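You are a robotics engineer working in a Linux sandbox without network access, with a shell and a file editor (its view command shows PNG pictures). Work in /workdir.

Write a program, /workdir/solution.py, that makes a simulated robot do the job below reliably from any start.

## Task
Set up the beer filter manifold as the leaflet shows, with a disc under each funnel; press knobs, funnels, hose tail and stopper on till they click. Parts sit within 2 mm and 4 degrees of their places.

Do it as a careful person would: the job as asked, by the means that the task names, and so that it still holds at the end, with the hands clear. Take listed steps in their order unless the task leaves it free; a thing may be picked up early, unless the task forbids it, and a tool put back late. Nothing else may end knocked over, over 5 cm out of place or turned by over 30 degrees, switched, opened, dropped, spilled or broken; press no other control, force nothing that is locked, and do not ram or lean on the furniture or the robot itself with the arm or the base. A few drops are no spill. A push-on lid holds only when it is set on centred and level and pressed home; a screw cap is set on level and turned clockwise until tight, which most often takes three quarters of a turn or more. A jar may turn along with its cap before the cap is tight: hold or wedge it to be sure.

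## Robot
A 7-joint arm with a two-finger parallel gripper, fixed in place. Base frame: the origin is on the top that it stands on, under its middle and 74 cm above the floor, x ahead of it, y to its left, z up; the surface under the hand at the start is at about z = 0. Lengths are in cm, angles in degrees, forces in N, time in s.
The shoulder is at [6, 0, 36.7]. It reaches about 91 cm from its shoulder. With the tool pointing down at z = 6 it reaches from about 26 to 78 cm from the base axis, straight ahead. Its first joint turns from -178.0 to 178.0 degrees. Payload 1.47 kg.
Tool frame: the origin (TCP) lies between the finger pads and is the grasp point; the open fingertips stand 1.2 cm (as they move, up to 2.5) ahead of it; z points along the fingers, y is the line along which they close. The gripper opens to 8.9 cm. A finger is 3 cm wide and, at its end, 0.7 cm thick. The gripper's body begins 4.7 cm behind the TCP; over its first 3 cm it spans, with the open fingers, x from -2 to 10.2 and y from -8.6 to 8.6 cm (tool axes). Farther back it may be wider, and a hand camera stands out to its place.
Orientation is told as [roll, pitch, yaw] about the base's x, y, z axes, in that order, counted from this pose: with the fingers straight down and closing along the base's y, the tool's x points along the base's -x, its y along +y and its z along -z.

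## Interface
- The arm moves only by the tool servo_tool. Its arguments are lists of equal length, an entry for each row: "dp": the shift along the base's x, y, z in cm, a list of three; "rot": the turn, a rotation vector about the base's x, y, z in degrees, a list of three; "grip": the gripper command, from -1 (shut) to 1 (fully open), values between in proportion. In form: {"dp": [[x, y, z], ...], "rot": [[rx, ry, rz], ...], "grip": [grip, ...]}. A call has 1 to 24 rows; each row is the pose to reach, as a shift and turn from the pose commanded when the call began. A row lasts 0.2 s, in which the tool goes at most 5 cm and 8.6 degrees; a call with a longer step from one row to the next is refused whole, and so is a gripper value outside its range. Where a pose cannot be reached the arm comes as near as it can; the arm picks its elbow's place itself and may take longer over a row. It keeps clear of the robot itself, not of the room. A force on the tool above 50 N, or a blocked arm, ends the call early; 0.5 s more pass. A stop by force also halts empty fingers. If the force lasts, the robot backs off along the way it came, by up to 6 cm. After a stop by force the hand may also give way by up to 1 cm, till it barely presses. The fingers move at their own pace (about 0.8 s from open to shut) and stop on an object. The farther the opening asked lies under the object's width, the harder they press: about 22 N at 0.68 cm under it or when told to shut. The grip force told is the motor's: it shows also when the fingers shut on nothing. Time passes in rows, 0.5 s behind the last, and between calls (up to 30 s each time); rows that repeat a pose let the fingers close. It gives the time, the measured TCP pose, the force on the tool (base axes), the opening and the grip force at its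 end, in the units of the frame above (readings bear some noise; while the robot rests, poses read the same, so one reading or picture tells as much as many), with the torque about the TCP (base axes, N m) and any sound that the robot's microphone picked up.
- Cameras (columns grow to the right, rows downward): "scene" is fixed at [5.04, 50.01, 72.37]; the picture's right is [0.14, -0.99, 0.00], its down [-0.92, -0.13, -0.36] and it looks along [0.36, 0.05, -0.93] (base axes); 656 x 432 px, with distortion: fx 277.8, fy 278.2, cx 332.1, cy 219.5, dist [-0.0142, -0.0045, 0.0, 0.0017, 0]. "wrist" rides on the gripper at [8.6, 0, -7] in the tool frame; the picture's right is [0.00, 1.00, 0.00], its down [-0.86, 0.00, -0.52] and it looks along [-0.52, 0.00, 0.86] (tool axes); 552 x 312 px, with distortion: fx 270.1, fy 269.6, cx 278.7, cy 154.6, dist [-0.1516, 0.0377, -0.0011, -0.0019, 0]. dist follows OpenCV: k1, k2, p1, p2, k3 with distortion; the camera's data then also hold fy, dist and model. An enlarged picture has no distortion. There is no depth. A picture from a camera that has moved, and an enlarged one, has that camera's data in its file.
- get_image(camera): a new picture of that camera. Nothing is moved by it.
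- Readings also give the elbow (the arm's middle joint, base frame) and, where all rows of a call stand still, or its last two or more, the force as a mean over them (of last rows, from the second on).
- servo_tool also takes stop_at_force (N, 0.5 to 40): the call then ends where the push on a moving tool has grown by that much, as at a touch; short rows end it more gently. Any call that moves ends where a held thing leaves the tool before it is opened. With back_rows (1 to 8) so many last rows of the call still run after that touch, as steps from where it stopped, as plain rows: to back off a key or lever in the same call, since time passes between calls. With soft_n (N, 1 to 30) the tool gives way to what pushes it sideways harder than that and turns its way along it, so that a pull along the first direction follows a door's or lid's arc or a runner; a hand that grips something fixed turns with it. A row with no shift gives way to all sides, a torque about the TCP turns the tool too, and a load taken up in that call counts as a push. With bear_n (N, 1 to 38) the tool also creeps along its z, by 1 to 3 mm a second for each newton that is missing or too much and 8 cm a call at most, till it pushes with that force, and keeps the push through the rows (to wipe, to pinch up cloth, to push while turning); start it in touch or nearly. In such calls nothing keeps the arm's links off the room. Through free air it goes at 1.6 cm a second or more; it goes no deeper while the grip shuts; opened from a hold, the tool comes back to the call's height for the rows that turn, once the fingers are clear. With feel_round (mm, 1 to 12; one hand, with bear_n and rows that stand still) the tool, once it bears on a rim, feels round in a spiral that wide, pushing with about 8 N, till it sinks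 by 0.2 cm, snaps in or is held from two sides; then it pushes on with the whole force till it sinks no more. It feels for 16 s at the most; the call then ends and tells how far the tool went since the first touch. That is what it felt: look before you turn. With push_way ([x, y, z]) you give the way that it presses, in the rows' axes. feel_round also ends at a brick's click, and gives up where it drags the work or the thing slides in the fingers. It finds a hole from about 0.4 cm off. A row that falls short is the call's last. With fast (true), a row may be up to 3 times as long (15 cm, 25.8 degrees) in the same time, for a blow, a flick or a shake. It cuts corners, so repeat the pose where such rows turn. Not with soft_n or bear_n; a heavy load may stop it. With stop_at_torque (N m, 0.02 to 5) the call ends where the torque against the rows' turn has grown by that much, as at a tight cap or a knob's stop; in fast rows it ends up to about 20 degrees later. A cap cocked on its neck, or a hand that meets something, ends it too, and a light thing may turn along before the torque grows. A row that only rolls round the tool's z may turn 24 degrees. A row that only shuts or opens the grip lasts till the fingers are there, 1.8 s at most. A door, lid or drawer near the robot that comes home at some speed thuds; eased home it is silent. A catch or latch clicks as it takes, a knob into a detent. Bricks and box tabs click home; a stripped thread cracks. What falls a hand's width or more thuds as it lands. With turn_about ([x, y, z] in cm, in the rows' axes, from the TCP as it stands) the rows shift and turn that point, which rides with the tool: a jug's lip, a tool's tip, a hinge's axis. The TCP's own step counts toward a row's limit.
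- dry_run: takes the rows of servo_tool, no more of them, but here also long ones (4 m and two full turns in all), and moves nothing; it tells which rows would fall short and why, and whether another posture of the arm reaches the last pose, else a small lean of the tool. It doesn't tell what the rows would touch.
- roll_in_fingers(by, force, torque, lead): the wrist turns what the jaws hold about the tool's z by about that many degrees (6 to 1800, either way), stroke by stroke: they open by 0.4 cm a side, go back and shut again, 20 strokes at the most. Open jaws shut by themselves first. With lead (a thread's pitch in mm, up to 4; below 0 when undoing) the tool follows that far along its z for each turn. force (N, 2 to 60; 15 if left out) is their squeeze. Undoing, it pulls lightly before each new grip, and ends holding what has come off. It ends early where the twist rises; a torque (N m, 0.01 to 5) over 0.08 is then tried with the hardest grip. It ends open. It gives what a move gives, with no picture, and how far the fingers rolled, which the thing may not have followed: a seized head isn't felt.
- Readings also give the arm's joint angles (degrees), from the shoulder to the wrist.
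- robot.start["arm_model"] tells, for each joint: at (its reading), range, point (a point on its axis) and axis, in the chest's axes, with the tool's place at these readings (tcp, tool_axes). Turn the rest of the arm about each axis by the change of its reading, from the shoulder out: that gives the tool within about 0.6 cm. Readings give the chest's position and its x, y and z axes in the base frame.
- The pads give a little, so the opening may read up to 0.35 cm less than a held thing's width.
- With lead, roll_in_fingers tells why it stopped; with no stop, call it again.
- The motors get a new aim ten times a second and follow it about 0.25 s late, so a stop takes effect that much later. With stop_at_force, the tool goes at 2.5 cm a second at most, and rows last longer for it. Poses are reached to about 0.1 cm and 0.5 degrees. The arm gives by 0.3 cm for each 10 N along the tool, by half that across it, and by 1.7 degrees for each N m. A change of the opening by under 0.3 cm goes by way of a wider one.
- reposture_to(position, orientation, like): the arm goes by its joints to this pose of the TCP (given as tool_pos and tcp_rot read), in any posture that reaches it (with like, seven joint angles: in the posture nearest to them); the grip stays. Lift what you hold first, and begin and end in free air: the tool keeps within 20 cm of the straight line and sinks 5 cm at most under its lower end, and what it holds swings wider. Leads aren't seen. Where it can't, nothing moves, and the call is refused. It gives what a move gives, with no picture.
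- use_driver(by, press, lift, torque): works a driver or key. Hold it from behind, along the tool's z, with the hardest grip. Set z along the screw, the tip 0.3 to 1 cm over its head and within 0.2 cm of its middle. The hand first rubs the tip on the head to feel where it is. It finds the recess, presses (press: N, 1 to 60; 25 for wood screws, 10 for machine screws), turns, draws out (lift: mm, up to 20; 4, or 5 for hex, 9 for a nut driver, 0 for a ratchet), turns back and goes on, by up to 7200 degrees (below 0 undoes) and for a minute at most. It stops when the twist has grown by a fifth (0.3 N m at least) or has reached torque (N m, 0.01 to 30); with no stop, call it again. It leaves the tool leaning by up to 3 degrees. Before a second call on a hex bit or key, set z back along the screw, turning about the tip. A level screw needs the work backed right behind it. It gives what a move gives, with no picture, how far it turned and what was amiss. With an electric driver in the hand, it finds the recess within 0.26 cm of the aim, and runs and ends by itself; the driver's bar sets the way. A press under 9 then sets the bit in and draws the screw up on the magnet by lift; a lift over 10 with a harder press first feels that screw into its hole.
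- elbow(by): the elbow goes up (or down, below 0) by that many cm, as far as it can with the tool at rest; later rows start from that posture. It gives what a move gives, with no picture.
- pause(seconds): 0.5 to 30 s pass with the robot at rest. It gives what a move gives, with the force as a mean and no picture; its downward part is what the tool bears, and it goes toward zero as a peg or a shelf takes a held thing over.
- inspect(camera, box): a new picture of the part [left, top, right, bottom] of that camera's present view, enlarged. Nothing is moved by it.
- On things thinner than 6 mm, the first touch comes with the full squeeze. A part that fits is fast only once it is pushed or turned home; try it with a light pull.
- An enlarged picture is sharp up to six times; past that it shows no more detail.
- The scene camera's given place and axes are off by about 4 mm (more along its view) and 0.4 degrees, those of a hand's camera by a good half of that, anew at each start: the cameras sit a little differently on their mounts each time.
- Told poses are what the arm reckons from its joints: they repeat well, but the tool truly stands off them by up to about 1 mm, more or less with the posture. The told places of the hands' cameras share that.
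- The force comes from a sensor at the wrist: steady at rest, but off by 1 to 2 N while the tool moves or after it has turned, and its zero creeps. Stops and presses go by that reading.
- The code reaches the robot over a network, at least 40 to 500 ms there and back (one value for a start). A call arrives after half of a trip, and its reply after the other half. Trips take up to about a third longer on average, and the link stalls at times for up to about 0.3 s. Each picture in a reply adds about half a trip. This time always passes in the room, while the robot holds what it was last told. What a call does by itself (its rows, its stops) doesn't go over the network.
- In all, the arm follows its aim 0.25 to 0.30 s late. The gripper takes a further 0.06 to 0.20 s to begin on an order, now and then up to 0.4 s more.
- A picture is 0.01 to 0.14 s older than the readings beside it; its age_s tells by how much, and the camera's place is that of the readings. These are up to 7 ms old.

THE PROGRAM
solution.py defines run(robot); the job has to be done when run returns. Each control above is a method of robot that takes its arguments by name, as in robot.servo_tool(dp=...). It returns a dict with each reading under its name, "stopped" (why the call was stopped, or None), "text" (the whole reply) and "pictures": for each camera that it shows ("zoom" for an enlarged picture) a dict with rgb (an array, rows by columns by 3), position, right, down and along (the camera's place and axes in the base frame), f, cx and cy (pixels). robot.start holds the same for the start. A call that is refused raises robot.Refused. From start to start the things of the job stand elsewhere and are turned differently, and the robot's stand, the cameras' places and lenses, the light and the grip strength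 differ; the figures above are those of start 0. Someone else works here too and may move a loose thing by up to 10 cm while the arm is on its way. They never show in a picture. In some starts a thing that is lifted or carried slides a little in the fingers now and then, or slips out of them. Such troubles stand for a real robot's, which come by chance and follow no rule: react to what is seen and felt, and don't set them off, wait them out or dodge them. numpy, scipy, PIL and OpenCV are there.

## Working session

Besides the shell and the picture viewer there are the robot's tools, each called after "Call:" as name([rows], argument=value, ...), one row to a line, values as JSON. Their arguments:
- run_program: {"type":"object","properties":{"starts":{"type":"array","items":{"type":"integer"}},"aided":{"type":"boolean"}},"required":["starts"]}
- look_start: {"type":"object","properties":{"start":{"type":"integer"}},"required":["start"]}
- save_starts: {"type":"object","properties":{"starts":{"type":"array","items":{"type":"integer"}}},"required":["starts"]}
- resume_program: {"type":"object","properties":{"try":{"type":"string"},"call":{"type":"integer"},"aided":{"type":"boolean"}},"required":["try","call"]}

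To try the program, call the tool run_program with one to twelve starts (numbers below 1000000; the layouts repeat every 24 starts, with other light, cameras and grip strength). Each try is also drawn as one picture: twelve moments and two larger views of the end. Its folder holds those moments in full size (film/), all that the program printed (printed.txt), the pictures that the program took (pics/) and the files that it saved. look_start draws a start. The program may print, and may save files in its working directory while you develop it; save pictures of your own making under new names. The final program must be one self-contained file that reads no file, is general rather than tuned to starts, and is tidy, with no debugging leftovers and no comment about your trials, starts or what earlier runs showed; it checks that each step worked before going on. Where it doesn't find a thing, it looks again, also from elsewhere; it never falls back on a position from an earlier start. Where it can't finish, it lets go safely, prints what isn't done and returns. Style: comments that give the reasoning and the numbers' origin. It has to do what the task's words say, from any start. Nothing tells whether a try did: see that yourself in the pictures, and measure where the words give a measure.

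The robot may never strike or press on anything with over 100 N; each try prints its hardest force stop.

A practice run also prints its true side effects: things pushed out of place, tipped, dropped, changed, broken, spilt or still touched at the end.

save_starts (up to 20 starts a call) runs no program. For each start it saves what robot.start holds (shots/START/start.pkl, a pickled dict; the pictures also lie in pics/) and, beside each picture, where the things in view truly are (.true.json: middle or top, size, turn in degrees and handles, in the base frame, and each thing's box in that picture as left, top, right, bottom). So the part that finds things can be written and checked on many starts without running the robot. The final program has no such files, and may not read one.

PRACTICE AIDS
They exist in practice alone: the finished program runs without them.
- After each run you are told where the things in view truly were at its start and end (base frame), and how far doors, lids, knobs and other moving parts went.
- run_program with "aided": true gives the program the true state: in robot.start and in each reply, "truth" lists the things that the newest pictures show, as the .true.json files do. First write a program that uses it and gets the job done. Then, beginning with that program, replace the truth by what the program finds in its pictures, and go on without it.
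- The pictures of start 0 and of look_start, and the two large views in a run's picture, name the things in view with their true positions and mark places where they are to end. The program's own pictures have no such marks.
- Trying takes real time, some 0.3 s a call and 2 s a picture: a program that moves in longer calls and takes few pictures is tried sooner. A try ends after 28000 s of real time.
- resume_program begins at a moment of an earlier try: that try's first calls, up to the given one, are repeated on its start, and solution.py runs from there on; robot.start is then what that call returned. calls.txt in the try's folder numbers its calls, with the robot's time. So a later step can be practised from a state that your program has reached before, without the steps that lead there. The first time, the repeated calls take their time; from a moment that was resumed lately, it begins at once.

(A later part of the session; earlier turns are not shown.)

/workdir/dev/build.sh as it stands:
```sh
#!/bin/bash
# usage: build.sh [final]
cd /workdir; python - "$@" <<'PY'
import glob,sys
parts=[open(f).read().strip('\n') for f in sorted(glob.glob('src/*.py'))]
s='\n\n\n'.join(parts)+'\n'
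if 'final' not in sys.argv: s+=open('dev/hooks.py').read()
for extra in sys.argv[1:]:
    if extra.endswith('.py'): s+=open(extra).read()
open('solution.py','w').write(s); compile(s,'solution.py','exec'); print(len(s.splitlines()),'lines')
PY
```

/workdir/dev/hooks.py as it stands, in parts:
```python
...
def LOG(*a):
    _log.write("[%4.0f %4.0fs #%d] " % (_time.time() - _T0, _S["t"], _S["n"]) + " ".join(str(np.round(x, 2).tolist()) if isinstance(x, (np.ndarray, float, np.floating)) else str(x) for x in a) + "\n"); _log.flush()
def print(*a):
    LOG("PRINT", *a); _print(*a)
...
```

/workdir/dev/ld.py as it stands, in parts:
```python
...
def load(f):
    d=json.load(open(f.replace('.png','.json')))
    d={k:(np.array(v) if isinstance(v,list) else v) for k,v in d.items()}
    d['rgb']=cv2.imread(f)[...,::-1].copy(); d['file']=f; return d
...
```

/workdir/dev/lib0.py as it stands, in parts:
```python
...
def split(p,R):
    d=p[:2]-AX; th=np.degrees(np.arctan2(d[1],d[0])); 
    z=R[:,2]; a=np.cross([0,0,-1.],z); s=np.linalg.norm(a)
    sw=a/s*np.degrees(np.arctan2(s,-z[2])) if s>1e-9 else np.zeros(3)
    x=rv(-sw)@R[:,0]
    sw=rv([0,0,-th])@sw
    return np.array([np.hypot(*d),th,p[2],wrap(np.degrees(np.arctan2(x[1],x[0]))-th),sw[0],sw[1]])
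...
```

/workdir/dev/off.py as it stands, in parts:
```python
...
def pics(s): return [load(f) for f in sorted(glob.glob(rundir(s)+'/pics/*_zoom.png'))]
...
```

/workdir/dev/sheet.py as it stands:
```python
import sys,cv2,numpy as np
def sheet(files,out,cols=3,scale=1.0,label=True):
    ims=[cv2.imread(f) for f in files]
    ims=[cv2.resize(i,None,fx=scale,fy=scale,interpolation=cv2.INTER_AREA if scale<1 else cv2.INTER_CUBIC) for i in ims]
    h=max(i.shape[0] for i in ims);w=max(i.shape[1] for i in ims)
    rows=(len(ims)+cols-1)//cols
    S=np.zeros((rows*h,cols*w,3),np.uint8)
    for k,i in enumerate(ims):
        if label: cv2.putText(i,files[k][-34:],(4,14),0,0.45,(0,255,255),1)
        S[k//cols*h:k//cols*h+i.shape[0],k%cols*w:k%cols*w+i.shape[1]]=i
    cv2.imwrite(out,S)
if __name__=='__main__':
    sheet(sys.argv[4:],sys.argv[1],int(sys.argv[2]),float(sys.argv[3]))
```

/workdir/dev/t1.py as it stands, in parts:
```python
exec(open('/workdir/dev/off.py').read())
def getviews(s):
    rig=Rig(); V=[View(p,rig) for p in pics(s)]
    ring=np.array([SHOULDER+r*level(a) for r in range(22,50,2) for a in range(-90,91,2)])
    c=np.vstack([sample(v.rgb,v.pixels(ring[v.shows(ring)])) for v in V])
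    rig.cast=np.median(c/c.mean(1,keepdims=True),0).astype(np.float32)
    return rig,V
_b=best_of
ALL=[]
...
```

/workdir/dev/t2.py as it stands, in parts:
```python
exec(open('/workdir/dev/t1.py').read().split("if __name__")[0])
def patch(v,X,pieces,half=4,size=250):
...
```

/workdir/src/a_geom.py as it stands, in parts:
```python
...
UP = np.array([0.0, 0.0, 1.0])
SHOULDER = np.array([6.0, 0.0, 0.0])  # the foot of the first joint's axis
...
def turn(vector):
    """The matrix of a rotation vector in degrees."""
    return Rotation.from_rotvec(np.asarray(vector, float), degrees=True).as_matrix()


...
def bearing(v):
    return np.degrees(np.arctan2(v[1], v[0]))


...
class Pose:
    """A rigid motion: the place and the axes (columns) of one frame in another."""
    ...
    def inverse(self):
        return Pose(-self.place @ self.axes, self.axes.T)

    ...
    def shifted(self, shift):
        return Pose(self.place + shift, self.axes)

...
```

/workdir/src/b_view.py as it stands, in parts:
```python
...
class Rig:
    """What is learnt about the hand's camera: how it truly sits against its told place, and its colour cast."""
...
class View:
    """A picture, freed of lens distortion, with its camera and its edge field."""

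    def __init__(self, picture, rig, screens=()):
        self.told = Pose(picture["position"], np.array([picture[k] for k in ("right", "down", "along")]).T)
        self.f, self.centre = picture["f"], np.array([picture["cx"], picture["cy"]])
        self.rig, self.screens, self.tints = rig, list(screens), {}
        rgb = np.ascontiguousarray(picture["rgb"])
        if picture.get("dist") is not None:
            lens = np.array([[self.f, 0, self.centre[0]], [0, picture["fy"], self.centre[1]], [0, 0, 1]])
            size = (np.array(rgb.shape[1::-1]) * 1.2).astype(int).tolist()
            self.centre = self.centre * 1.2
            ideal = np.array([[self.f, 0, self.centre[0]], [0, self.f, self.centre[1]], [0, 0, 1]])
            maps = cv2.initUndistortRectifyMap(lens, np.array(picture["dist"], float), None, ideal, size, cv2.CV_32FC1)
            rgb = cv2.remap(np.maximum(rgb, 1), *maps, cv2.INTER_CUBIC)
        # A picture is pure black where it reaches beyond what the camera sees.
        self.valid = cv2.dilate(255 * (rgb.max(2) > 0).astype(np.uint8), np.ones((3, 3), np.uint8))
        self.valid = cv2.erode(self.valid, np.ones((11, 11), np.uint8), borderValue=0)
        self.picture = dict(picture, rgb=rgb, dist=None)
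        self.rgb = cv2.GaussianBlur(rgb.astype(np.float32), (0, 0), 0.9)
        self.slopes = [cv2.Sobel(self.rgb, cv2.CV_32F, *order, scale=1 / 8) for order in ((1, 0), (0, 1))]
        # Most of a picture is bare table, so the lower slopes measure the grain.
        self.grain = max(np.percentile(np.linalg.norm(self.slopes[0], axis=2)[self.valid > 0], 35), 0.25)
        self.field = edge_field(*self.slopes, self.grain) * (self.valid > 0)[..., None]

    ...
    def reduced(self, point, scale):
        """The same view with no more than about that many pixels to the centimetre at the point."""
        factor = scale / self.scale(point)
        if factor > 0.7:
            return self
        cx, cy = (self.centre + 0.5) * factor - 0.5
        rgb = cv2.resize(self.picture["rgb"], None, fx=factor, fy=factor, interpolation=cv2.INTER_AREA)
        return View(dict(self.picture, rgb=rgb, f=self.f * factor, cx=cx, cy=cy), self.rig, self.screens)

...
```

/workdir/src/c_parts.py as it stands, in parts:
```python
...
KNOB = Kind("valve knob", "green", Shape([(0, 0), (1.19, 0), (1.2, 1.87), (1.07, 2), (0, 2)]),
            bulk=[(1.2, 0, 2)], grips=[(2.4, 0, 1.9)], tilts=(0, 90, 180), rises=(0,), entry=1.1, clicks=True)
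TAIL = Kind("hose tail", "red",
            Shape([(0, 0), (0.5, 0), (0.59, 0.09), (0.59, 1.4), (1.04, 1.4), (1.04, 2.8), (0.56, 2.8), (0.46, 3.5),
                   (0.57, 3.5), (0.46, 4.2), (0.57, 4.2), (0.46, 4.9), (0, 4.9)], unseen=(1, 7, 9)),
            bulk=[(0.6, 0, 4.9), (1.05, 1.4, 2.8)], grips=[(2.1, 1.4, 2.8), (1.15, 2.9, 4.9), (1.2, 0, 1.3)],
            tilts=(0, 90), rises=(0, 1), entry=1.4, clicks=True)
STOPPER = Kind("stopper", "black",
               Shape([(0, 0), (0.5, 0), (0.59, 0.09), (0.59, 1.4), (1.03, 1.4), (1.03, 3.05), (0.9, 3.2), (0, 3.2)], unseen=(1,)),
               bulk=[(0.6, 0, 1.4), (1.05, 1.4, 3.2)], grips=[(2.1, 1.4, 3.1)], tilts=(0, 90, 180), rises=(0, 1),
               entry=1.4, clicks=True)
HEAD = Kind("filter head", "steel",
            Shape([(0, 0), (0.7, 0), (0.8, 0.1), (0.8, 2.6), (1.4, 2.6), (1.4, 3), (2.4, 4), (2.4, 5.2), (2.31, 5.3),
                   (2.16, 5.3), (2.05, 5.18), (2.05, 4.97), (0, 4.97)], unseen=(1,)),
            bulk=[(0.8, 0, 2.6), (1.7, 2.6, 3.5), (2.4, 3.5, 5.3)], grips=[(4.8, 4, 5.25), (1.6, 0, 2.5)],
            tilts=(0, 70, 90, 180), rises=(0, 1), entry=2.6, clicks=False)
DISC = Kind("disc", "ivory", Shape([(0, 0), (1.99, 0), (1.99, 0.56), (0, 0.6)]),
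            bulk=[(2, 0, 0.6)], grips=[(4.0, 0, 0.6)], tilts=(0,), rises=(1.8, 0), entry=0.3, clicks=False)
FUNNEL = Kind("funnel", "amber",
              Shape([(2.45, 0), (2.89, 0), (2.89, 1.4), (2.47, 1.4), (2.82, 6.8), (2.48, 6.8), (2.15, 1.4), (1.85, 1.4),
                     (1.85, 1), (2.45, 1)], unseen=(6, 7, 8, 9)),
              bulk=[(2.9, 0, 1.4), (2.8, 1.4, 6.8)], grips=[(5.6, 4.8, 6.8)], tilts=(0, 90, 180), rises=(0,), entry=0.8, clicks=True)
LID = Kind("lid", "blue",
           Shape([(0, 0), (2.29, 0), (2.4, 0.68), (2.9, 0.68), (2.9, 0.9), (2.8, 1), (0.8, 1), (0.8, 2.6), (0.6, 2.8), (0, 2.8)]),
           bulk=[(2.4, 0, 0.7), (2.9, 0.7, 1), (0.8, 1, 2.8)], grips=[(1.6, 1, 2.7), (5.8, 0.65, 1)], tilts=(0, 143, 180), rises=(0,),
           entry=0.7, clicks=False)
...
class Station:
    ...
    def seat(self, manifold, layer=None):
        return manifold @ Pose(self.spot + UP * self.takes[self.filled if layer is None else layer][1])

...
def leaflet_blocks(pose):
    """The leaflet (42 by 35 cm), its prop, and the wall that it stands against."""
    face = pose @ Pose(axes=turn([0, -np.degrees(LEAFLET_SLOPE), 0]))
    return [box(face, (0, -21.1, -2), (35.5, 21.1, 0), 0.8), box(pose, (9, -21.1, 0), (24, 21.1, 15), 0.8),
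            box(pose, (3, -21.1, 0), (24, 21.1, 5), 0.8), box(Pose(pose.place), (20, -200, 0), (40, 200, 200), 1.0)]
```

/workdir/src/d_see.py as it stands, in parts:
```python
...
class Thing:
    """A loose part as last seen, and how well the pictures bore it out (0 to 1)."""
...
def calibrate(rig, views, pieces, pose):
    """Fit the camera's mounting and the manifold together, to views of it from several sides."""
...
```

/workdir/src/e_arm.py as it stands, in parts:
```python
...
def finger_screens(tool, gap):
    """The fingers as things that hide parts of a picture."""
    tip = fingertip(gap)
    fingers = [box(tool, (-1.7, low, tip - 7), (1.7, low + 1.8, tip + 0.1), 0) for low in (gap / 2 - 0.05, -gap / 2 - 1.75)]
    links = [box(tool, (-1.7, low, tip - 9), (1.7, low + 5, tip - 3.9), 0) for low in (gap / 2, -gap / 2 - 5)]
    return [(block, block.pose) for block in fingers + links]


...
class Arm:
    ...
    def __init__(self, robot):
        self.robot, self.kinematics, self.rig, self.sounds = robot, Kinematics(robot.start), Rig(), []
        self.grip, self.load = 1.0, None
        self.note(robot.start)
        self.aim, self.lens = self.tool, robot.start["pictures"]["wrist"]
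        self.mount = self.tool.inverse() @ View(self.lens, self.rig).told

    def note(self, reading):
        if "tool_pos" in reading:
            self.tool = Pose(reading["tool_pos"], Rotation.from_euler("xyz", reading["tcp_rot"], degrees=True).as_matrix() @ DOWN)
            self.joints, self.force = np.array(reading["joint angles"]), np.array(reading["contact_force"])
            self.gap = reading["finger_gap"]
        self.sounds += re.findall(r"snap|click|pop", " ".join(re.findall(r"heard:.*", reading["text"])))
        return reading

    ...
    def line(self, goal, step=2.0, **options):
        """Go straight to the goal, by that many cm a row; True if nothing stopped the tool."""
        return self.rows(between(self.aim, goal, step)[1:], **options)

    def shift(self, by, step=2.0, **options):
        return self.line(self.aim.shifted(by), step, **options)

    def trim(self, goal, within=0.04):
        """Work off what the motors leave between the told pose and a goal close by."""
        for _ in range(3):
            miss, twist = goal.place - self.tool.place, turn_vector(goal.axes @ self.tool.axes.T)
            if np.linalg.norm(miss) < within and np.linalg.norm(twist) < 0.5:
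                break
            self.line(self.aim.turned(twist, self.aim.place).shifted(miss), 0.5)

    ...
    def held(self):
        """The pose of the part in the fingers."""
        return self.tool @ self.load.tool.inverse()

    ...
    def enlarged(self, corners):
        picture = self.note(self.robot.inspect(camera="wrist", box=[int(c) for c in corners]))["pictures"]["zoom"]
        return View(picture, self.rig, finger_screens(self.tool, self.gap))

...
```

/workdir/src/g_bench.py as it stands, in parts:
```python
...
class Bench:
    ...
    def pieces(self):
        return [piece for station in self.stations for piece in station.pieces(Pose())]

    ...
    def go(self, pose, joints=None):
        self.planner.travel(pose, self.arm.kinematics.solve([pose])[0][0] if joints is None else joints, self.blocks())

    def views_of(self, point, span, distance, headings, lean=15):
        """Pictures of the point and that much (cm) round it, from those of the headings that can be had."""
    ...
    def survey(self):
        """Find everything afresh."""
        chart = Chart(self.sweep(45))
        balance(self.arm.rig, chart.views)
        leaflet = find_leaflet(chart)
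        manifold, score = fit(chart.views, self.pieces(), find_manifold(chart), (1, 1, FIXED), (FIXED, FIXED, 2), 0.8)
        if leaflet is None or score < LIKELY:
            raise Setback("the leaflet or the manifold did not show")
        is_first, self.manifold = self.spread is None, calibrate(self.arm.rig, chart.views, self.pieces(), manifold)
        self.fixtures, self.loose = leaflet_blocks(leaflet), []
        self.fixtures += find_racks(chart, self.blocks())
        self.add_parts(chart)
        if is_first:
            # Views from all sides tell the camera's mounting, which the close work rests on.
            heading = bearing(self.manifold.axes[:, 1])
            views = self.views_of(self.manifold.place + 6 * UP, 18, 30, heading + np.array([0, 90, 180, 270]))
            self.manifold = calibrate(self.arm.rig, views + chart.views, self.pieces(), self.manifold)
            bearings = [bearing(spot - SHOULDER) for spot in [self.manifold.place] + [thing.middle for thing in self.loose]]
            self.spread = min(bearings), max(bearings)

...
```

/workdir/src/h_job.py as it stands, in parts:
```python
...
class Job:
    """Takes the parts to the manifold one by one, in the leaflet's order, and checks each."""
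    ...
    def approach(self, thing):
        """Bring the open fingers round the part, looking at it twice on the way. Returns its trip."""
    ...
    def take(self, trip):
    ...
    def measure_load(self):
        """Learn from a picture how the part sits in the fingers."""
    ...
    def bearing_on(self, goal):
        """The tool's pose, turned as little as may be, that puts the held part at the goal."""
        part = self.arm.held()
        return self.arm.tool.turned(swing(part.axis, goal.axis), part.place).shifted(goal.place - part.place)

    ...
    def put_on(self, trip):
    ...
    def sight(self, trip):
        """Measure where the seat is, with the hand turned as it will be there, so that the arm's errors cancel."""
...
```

```bash
cd /workdir && python - <<'EOF'
p='/workdir/src/b_view.py'; s=open(p).read()
a=s.index('    """A picture, freed of lens'); b=s.index('        # A picture is pure black')
s=s[:a]+'''    """An enlarged (and so undistorted) picture, with its camera's told pose and its edge field."""

    def __init__(self, picture, told, rig, screens=()):
        self.picture, self.told, self.rig, self.screens, self.tints = picture, told, rig, list(screens), {}
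        self.f, self.centre, rgb = picture["f"], np.array([picture["cx"], picture["cy"]]), np.ascontiguousarray(picture["rgb"])
'''+s[b:]
s=s.replace("        self.picture = dict(picture, rgb=rgb, dist=None)\n","")
s=s.replace("cx=cx, cy=cy), self.rig, self.screens)","cx=cx, cy=cy), self.told, self.rig, self.screens)")
open(p,'w').write(s)
p='/workdir/src/e_arm.py'; s=open(p).read()
s=s.replace('''self.mount = self.tool.inverse() @ View(self.lens, self.rig).told''','''self.mount = self.tool.inverse() @ Pose(self.lens["position"], np.array([self.lens[k] for k in ("right", "down", "along")]).T)''')
s=s.replace('''        return View(picture, self.rig, finger_screens(self.tool, self.gap))''','''        # Taking the camera's pose from the tool's keeps pictures and moves in one frame.
        return View(picture, self.tool @ self.mount, self.rig, finger_screens(self.tool, self.gap))''')
open(p,'w').write(s)
p='/workdir/dev/off.py'; s=open(p).read()
s=s.replace("def getviews(s):\n    rig=Rig(); V=[View(p,rig) for p in pics(s)]","def toldof(p): return Pose(p['position'],np.array([p[k] for k in ('right','down','along')]).T)\ndef getviews(s):\n    rig=Rig(); V=[View(p,toldof(p),rig) for p in pics(s)]")
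open(p,'w').write(s)
p='/workdir/dev/t1.py'; s=open(p).read()
s=s[:s.index('def getviews')]+s[s.index('_b=best_of'):]; open(p,'w').write(s)
p='/workdir/src/g_bench.py'; s=open(p).read()
old=s[s.index('            # Views from all sides'):s.index('            bearings = [')]
new='''            # Close views from all sides tell the camera's mounting, which the fine work rests on.
            views = self.views_of(self.manifold.place + 8 * UP, 7, 16, np.arange(0, 360, 90), lean=0)
            views += self.views_of(self.manifold.place + 8 * UP, 9, 18, bearing(self.manifold.place - SHOULDER) + np.array([90, -90]), lean=30)
            self.manifold = calibrate(self.arm.rig, views + chart.views, self.pieces(), self.manifold)
'''
s=s.replace(old,new); open(p,'w').write(s)
EOF
cat > dev/x3.py <<'EOF'
def quick(robot):
    J=Job(robot); A=J.arm; B=J.bench
    A.line(Pose([*A.tool.place[:2], 42], A.tool.axes), 4)
    L=Pose((45,22,0),turn([0,0,-2])); B.fixtures=leaflet_blocks(L); B.manifold=Pose((28.21,20.91,0),turn([0,0,90.1]))
    A.rig.error=Pose([0.09,0,0.37],turn([-0.11,0.27,-0.07])); B.spread=(-40,90)
    B.loose=[Thing(k,Pose(p),1) for k,p in ((KNOB,(33,65.1,0)),(KNOB,(44.7,62.9,0)),(KNOB,(29.8,72.3,0)),(TAIL,(38.33,11,0)),(STOPPER,(42.05,23.1,0)),(HEAD,(36.3,-22.3,0)),(HEAD,(17.4,17.7,0)),(HEAD,(49.6,-14.6,0)),
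       (DISC,(26.1,-11.2,1.8)),(DISC,(26,-3.2,1.8)),(DISC,(26.2,-19.2,1.8)),(FUNNEL,(6.9,45,0)),(FUNNEL,(10,56.3,0)),(FUNNEL,(19.8,65.2,0)),(LID,(18.9,50.4,0)),(LID,(43.5,52.7,0)),(LID,(1,69.1,0)))]
    return J,A,B
def run(robot):
    J,A,B=quick(robot)
    for idx,kind in ((0,KNOB),(0,STOPPER)):
        th=[t for t in B.loose if t.kind is kind][idx]
        trip=J.trip=J.approach(th); J.take(trip); J.sight(trip); seat=trip.station.seat(B.manifold)
        B.go(trip.place.arrival,trip.place.joints)
        ax=A.tool.axes
        for off,mode in [((x,0),0) for x in (0,0.1,-0.1,0.17,-0.17,0.25,-0.25)]+[((0,y),0) for y in (0.1,-0.1,0.17,-0.17,0.25,-0.25)]+[((0.25,0),1),((0,-0.25),1),((-0.35,0),1),((0.25,0),2),((0,0.25),2)]:
            J.measure_load()
            gate=J.bearing_on(seat.shifted(UP*(kind.entry+0.3)+ax[:,0]*off[0]+ax[:,1]*off[1]))
            A.line(gate,0.4,stop_at_force=4); A.trim(gate); e0=(A.held().place-seat.place)@ax; f0=A.force
            ok=A.shift(-UP*1.0,0.15,stop_at_force=9 if mode==0 else 4); e1=(A.held().place-seat.place)@ax
            LOG("TRY",kind.name,off,mode,"ok" if ok else "JAM","gate",e0[:2],"end",e1[:2],"in",kind.entry+e1[2],"F",(A.force-f0)@ax)
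            if mode and not ok:
                if mode==1: r=A.note(robot.servo_tool(dp=[[0,0,0]]*3,rot=[[0,0,0]]*3,grip=[-1]*3,bear_n=6,feel_round=4,push_way=[0,0,-1]))
                else: r=A.note(robot.servo_tool(dp=[[0,0,-0.1*k] for k in range(1,9)],rot=[[0,0,0]]*8,grip=[-1]*8,soft_n=1.5))
                A.aim=A.tool; e1=(A.held().place-seat.place)@ax
                LOG("   feel",e1[:2],"in",kind.entry+e1[2],"F",(A.force-f0)@ax,r["stopped"],r["text"].split("chest axes")[1][55:400])
            A.shift(UP*(kind.entry+1.5-(A.held().place-seat.place)[2]),0.5)
        J.put_on(trip)
EOF
dev/build.sh dev/x3.py
```

```text
1617 lines
```

Call:
run_program(starts=[0], aided=true)

```text
start 0: the program crashed; ended at 197 s after 154 calls; force stops 0; side effects: none; picture: runs/015_start0/film.png
truly, at the start (base frame, cm): filter manifold middle [28.4, 20.9, 4.1], turned 90.0 degrees; filter head middle [17.4, 17.7, 2.7], turned 69.0 degrees; sintered disc middle [26.0, -3.2, 2.1], turned -89.0 degrees; funnel lid middle [43.5, 52.7, 1.4], turned 167.0 degrees; filter head middle [36.3, -22.3, 2.7], turned 13.0 degrees; sintered disc middle [26.1, -11.2, 2.1], turned -89.0 degrees; funnel lid middle [1.0, 69.1, 1.4], turned 148.0 degrees; filter head middle [49.6, -14.6, 2.7], turned -108.0 degrees; sintered disc middle [26.2, -19.2, 2.1], turned -89.0 degrees; funnel lid middle [18.9, 50.4, 1.4], turned -82.0 degrees; filter funnel middle [6.9, 45.0, 3.4], turned -99.0 degrees; valve knob middle [44.7, 62.9, 1.0], turned 53.0 degrees; filter funnel middle [10.0, 56.3, 3.4], turned 95.0 degrees; valve knob middle [29.8, 72.3, 1.0], turned -39.0 degrees; filter funnel middle [19.8, 65.2, 3.4], turned 17.0 degrees; valve knob middle [33.0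, 65.1, 1.0], turned 159.0 degrees
truly, at the end (base frame, cm): filter manifold middle [28.3, 20.9, 4.1], turned 90.0 degrees; filter head middle [17.4, 17.7, 2.7], turned 69.0 degrees; sintered disc middle [26.0, -3.2, 2.1], turned -89.0 degrees; funnel lid middle [43.5, 52.7, 1.4], turned 167.0 degrees; filter head middle [36.3, -22.3, 2.7], turned 13.0 degrees; sintered disc middle [26.1, -11.2, 2.1], turned -89.0 degrees; funnel lid middle [1.0, 69.1, 1.4], turned 148.0 degrees; filter head middle [49.6, -14.6, 2.7], turned -108.0 degrees; sintered disc middle [26.2, -19.2, 2.1], turned -89.0 degrees; funnel lid middle [18.9, 50.4, 1.4], turned -82.0 degrees; filter funnel middle [6.9, 45.0, 3.4], turned -99.0 degrees; valve knob middle [44.7, 62.9, 1.0], turned 53.0 degrees; filter funnel middle [10.0, 56.3, 3.4], turned 95.0 degrees; valve knob middle [29.8, 72.3, 1.0], turned -39.0 degrees; filter funnel middle [19.8, 65.2, 3.4], turned 17.0 degrees; valve knob middle [33.3, 11.4, 5.8], turned -146.0 degrees
Traceback (most recent call last):
  File "solution.py", line 1602, in run
    trip=J.trip=J.approach(th); J.take(trip); J.sight(trip); seat=trip.station.seat(B.manifold)
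                ~~~~~~~~~~^^^^
  File "solution.py", line 1367, in approach
    raise Setback(f"the {thing.kind.name} is not where it was")
<run_path>.Setback: the stopper is not where it was
```

```bash
cd /workdir && cut -c17-330 runs/015_start0/log.txt
```

```text
PLAN valve knob [33.0, 65.1, 0.0] t0 -> left valve a0 w2.4 tip [0.0, 0.25] gaps 4.38 0.85
  look 0.79 d [0.18, -0.09, 0.0] tilt 0.0 low 0.0
  look 0.77 d [-0.17, 0.06, 0.0] tilt 0.0 low 0.0
   took err [0.02, 0.01, -0.02] gap 2.35 F [0.1, 0.2, 0.0]
   seat True 0.51 d [0.0, -0.0]
   load 0.91 d [0.07, -0.0, -0.15] turn [-0.27, -0.21, 0.0]
 TRY valve knob (0, 0) 0 JAM gate [-0.08, 0.02] end [-0.08, 0.03] in 0.08 F [0.1, -0.79, -2.1]
   load 0.88 d [-0.0, 0.0, -0.0] turn [0.1, 0.44, -0.0]
 TRY valve knob (0.1, 0) 0 ok gate [0.04, -0.01] end [0.05, 0.0] in 0.68 F [0.3, 0.0, -0.1]
   load 0.88 d [0.0, -0.0, 0.0] turn [0.06, 0.03, -0.0]
 TRY valve knob (-0.1, 0) 0 JAM gate [-0.13, 0.0] end [-0.1, 0.02] in 0.07 F [1.3, -0.4, -0.7]
   load 0.89 d [-0.0, 0.0, -0.0] turn [0.07, 0.48, -0.0]
 TRY valve knob (0.17, 0) 0 ok gate [0.04, -0.01] end [0.07, -0.02] in 0.69 F [-0.6, -0.5, -0.3]
   load 0.89 d [0.0, 0.0, -0.0] turn [-0.0, 0.0, 0.0]
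 TRY valve knob (-0.17, 0) 0 JAM gate [-0.18, 0.04] end [-0.14, 0.02] in 0.04 F [0.4, -0.1, -1.1]
   load 0.88 d [0.0, -0.0, -0.0] turn [0.01, 0.01, -0.0]
 TRY valve knob (0.25, 0) 0 ok gate [0.28, -0.03] end [0.1, 0.03] in 0.58 F [-2.6, 0.6, -1.19]
   load 0.87 d [-0.0, 0.0, 0.0] turn [0.03, -0.02, -0.0]
 TRY valve knob (-0.25, 0) 0 JAM gate [-0.31, -0.03] end [-0.19, -0.0] in -0.02 F [-0.2, 0.6, -0.8]
   load 0.86 d [0.0, -0.0, -0.0] turn [0.05, 0.3, -0.0]
 TRY valve knob (0, 0.1) 0 JAM gate [0.01, 0.12] end [-0.02, 0.12] in 0.1 F [0.9, 0.0, -0.5]
   load 0.87 d [0.0, 0.0, -0.0] turn [0.02, 0.03, -0.0]
 TRY valve knob (0, -0.1) 0 JAM gate [-0.0, -0.11] end [0.04, -0.03] in 0.15 F [1.1, 0.6, 0.2]
   load 0.87 d [-0.0, -0.0, 0.0] turn [-0.01, -0.02, 0.0]
 TRY valve knob (0, 0.17) 0 JAM gate [-0.02, 0.14] end [-0.02, 0.13] in 0.11 F [0.5, -0.39, -1.4]
   load 0.89 d [0.0, 0.0, -0.0] turn [-0.02, -0.01, 0.0]
 TRY valve knob (0, -0.17) 0 JAM gate [-0.03, -0.1] end [-0.09, -0.06] in 0.05 F [1.1, 0.6, -0.7]
   load 0.88 d [0.0, -0.0, -0.0] turn [0.02, 0.02, -0.0]
 TRY valve knob (0, 0.25) 0 JAM gate [0.1, 0.18] end [0.05, 0.17] in 0.09 F [0.1, -1.0, -0.6]
   load 0.89 d [-0.0, 0.0, -0.0] turn [0.01, 0.01, -0.0]
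] TRY valve knob (0, -0.25) 0 JAM gate [-0.1, -0.25] end [-0.03, -0.13] in 0.04 F [0.5, 2.6, -0.19]
]   load 0.89 d [0.0, -0.0, -0.0] turn [-0.04, 0.0, 0.0]
] TRY valve knob (0.25, 0) 1 JAM gate [0.32, 0.04] end [0.18, 0.07] in 0.08 F [-1.6, 0.2, -0.3]
]     ['heard: snap']
]     STOPPED stopped in row 3: it sank and bears again, or is held from two sides; the commanded pose is now the measured one [33.39, 11.42, 7.44] [0.4, 0.7, 0.4] 2.35
]    feel [0.08, -0.0] in 1.04 F [-0.4, 0.9, -0.2] stopped in row 3: it sank and bears again, or is held from two sides; the commanded pose is now the measured one eard: snap
: it sank and bears again, or is held from two sides; the commanded pose is now the measured one
]     ['heard: pop']
]   load 0.86 d [0.0, -0.0, -0.01] turn [-0.19, 0.01, 0.0]
] TRY valve knob (0, -0.25) 1 JAM gate [0.08, -0.22] end [0.01, -0.2] in -0.02 F [-0.2, -0.3, 0.1]
]     ['heard: snap']
]     STOPPED stopped in row 3: it sank and bears again, or is held from two sides; the commanded pose is now the measured one [33.34, 11.42, 7.42] [0.7, 0.5, 0.4] 2.35
]    feel [0.13, -0.01] in 1.05 F [-1.0, 0.2, -0.1] stopped in row 3: it sank and bears again, or is held from two sides; the commanded pose is now the measured one eard: snap
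: it sank and bears again, or is held from two sides; the commanded pose is now the measured one
]     ['heard: pop']
]   load 0.86 d [0.0, -0.0, -0.0] turn [-0.16, 0.01, 0.0]
] TRY valve knob (-0.35, 0) 1 JAM gate [-0.33, -0.01] end [-0.37, -0.06] in -0.05 F [-0.5, 0.6, -0.7]
]     ['heard: snap']
]     STOPPED stopped in row 3: it sank and bears again, or is held from two sides; the commanded pose is now the measured one [33.33, 11.4, 7.45] [0.4, 0.6, 0.1] 2.33
]    feel [0.15, -0.02] in 1.01 F [-0.8, 1.0, -0.6] stopped in row 3: it sank and bears again, or is held from two sides; the commanded pose is now the measured one eard: snap
: it sank and bears again, or is held from two sides; the commanded pose is now the measured one
]     ['heard: pop']
]   load 0.88 d [0.0, -0.0, -0.0] turn [0.06, -0.19, -0.0]
] TRY valve knob (0.25, 0) 2 ok gate [0.21, -0.01] end [0.21, -0.02] in 0.72 F [-2.3, 0.3, -0.49]
]   load 0.86 d [0.0, 0.0, -0.0] turn [-0.0, -0.01, 0.0]
] TRY valve knob (0, 0.25) 2 JAM gate [-0.06, 0.32] end [-0.04, 0.27] in -0.06 F [0.2, 0.1, 0.2]
]    feel [-0.18, 0.36] in 0.06 F [1.27, 0.36, -16.5] None .0001, 1.0]]
]   seat True 0.53 d [-0.11, -0.02]
]   load 0.8 d [-0.01, 0.0, -0.06] turn [1.02, 5.3, -0.04]
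]     ['heard: snap']
]   insert [-0.03, -0.02, 0.05] F [-1.0, 0.2, 1.0] ['snap']
]   check 0.79 perp 0.03 along -0.18 tilt 0.2
] PLAN stopper [42.05, 23.1, 0.0] t0 -> black port a0 w2.1 tip [0.0, 1.55] gaps 1.22 0.37
]   look 0.7 d [-0.04, 0.05, 0.0] tilt 0.0 low 0.0
]   look none
```

```bash
cd /workdir/runs/015_start0; ls *look* *seat*; python ../../dev/sheet.py ../../dev/s.png 3 0.95 *look* *seat* ../012_start0/*pper* ../012_start0/*loadtail*; cd ../..; python - <<'EOF'
import json,glob
seen={}
for f in glob.glob('shots/*/pics/*true.json'):
    for t in json.load(open(f))['things']: seen.setdefault(t['name'],t)
for k,t in seen.items(): print(k,t.get('size'))
EOF
```

```text
m005_lookknob.jpg
m008_lookknob.jpg
m020_seat.jpg
m138_seat.jpg
m151_lookpper.jpg
m154_lookpper.jpg
filter manifold [38.8, 12.4, 8.2]
filter head [4.8, 4.8, 5.3]
sintered disc [4.0, 4.0, 0.6]
funnel lid [5.8, 5.8, 2.8]
filter funnel [5.8, 5.8, 6.8]
valve knob [2.4, 2.4, 2.0]
```

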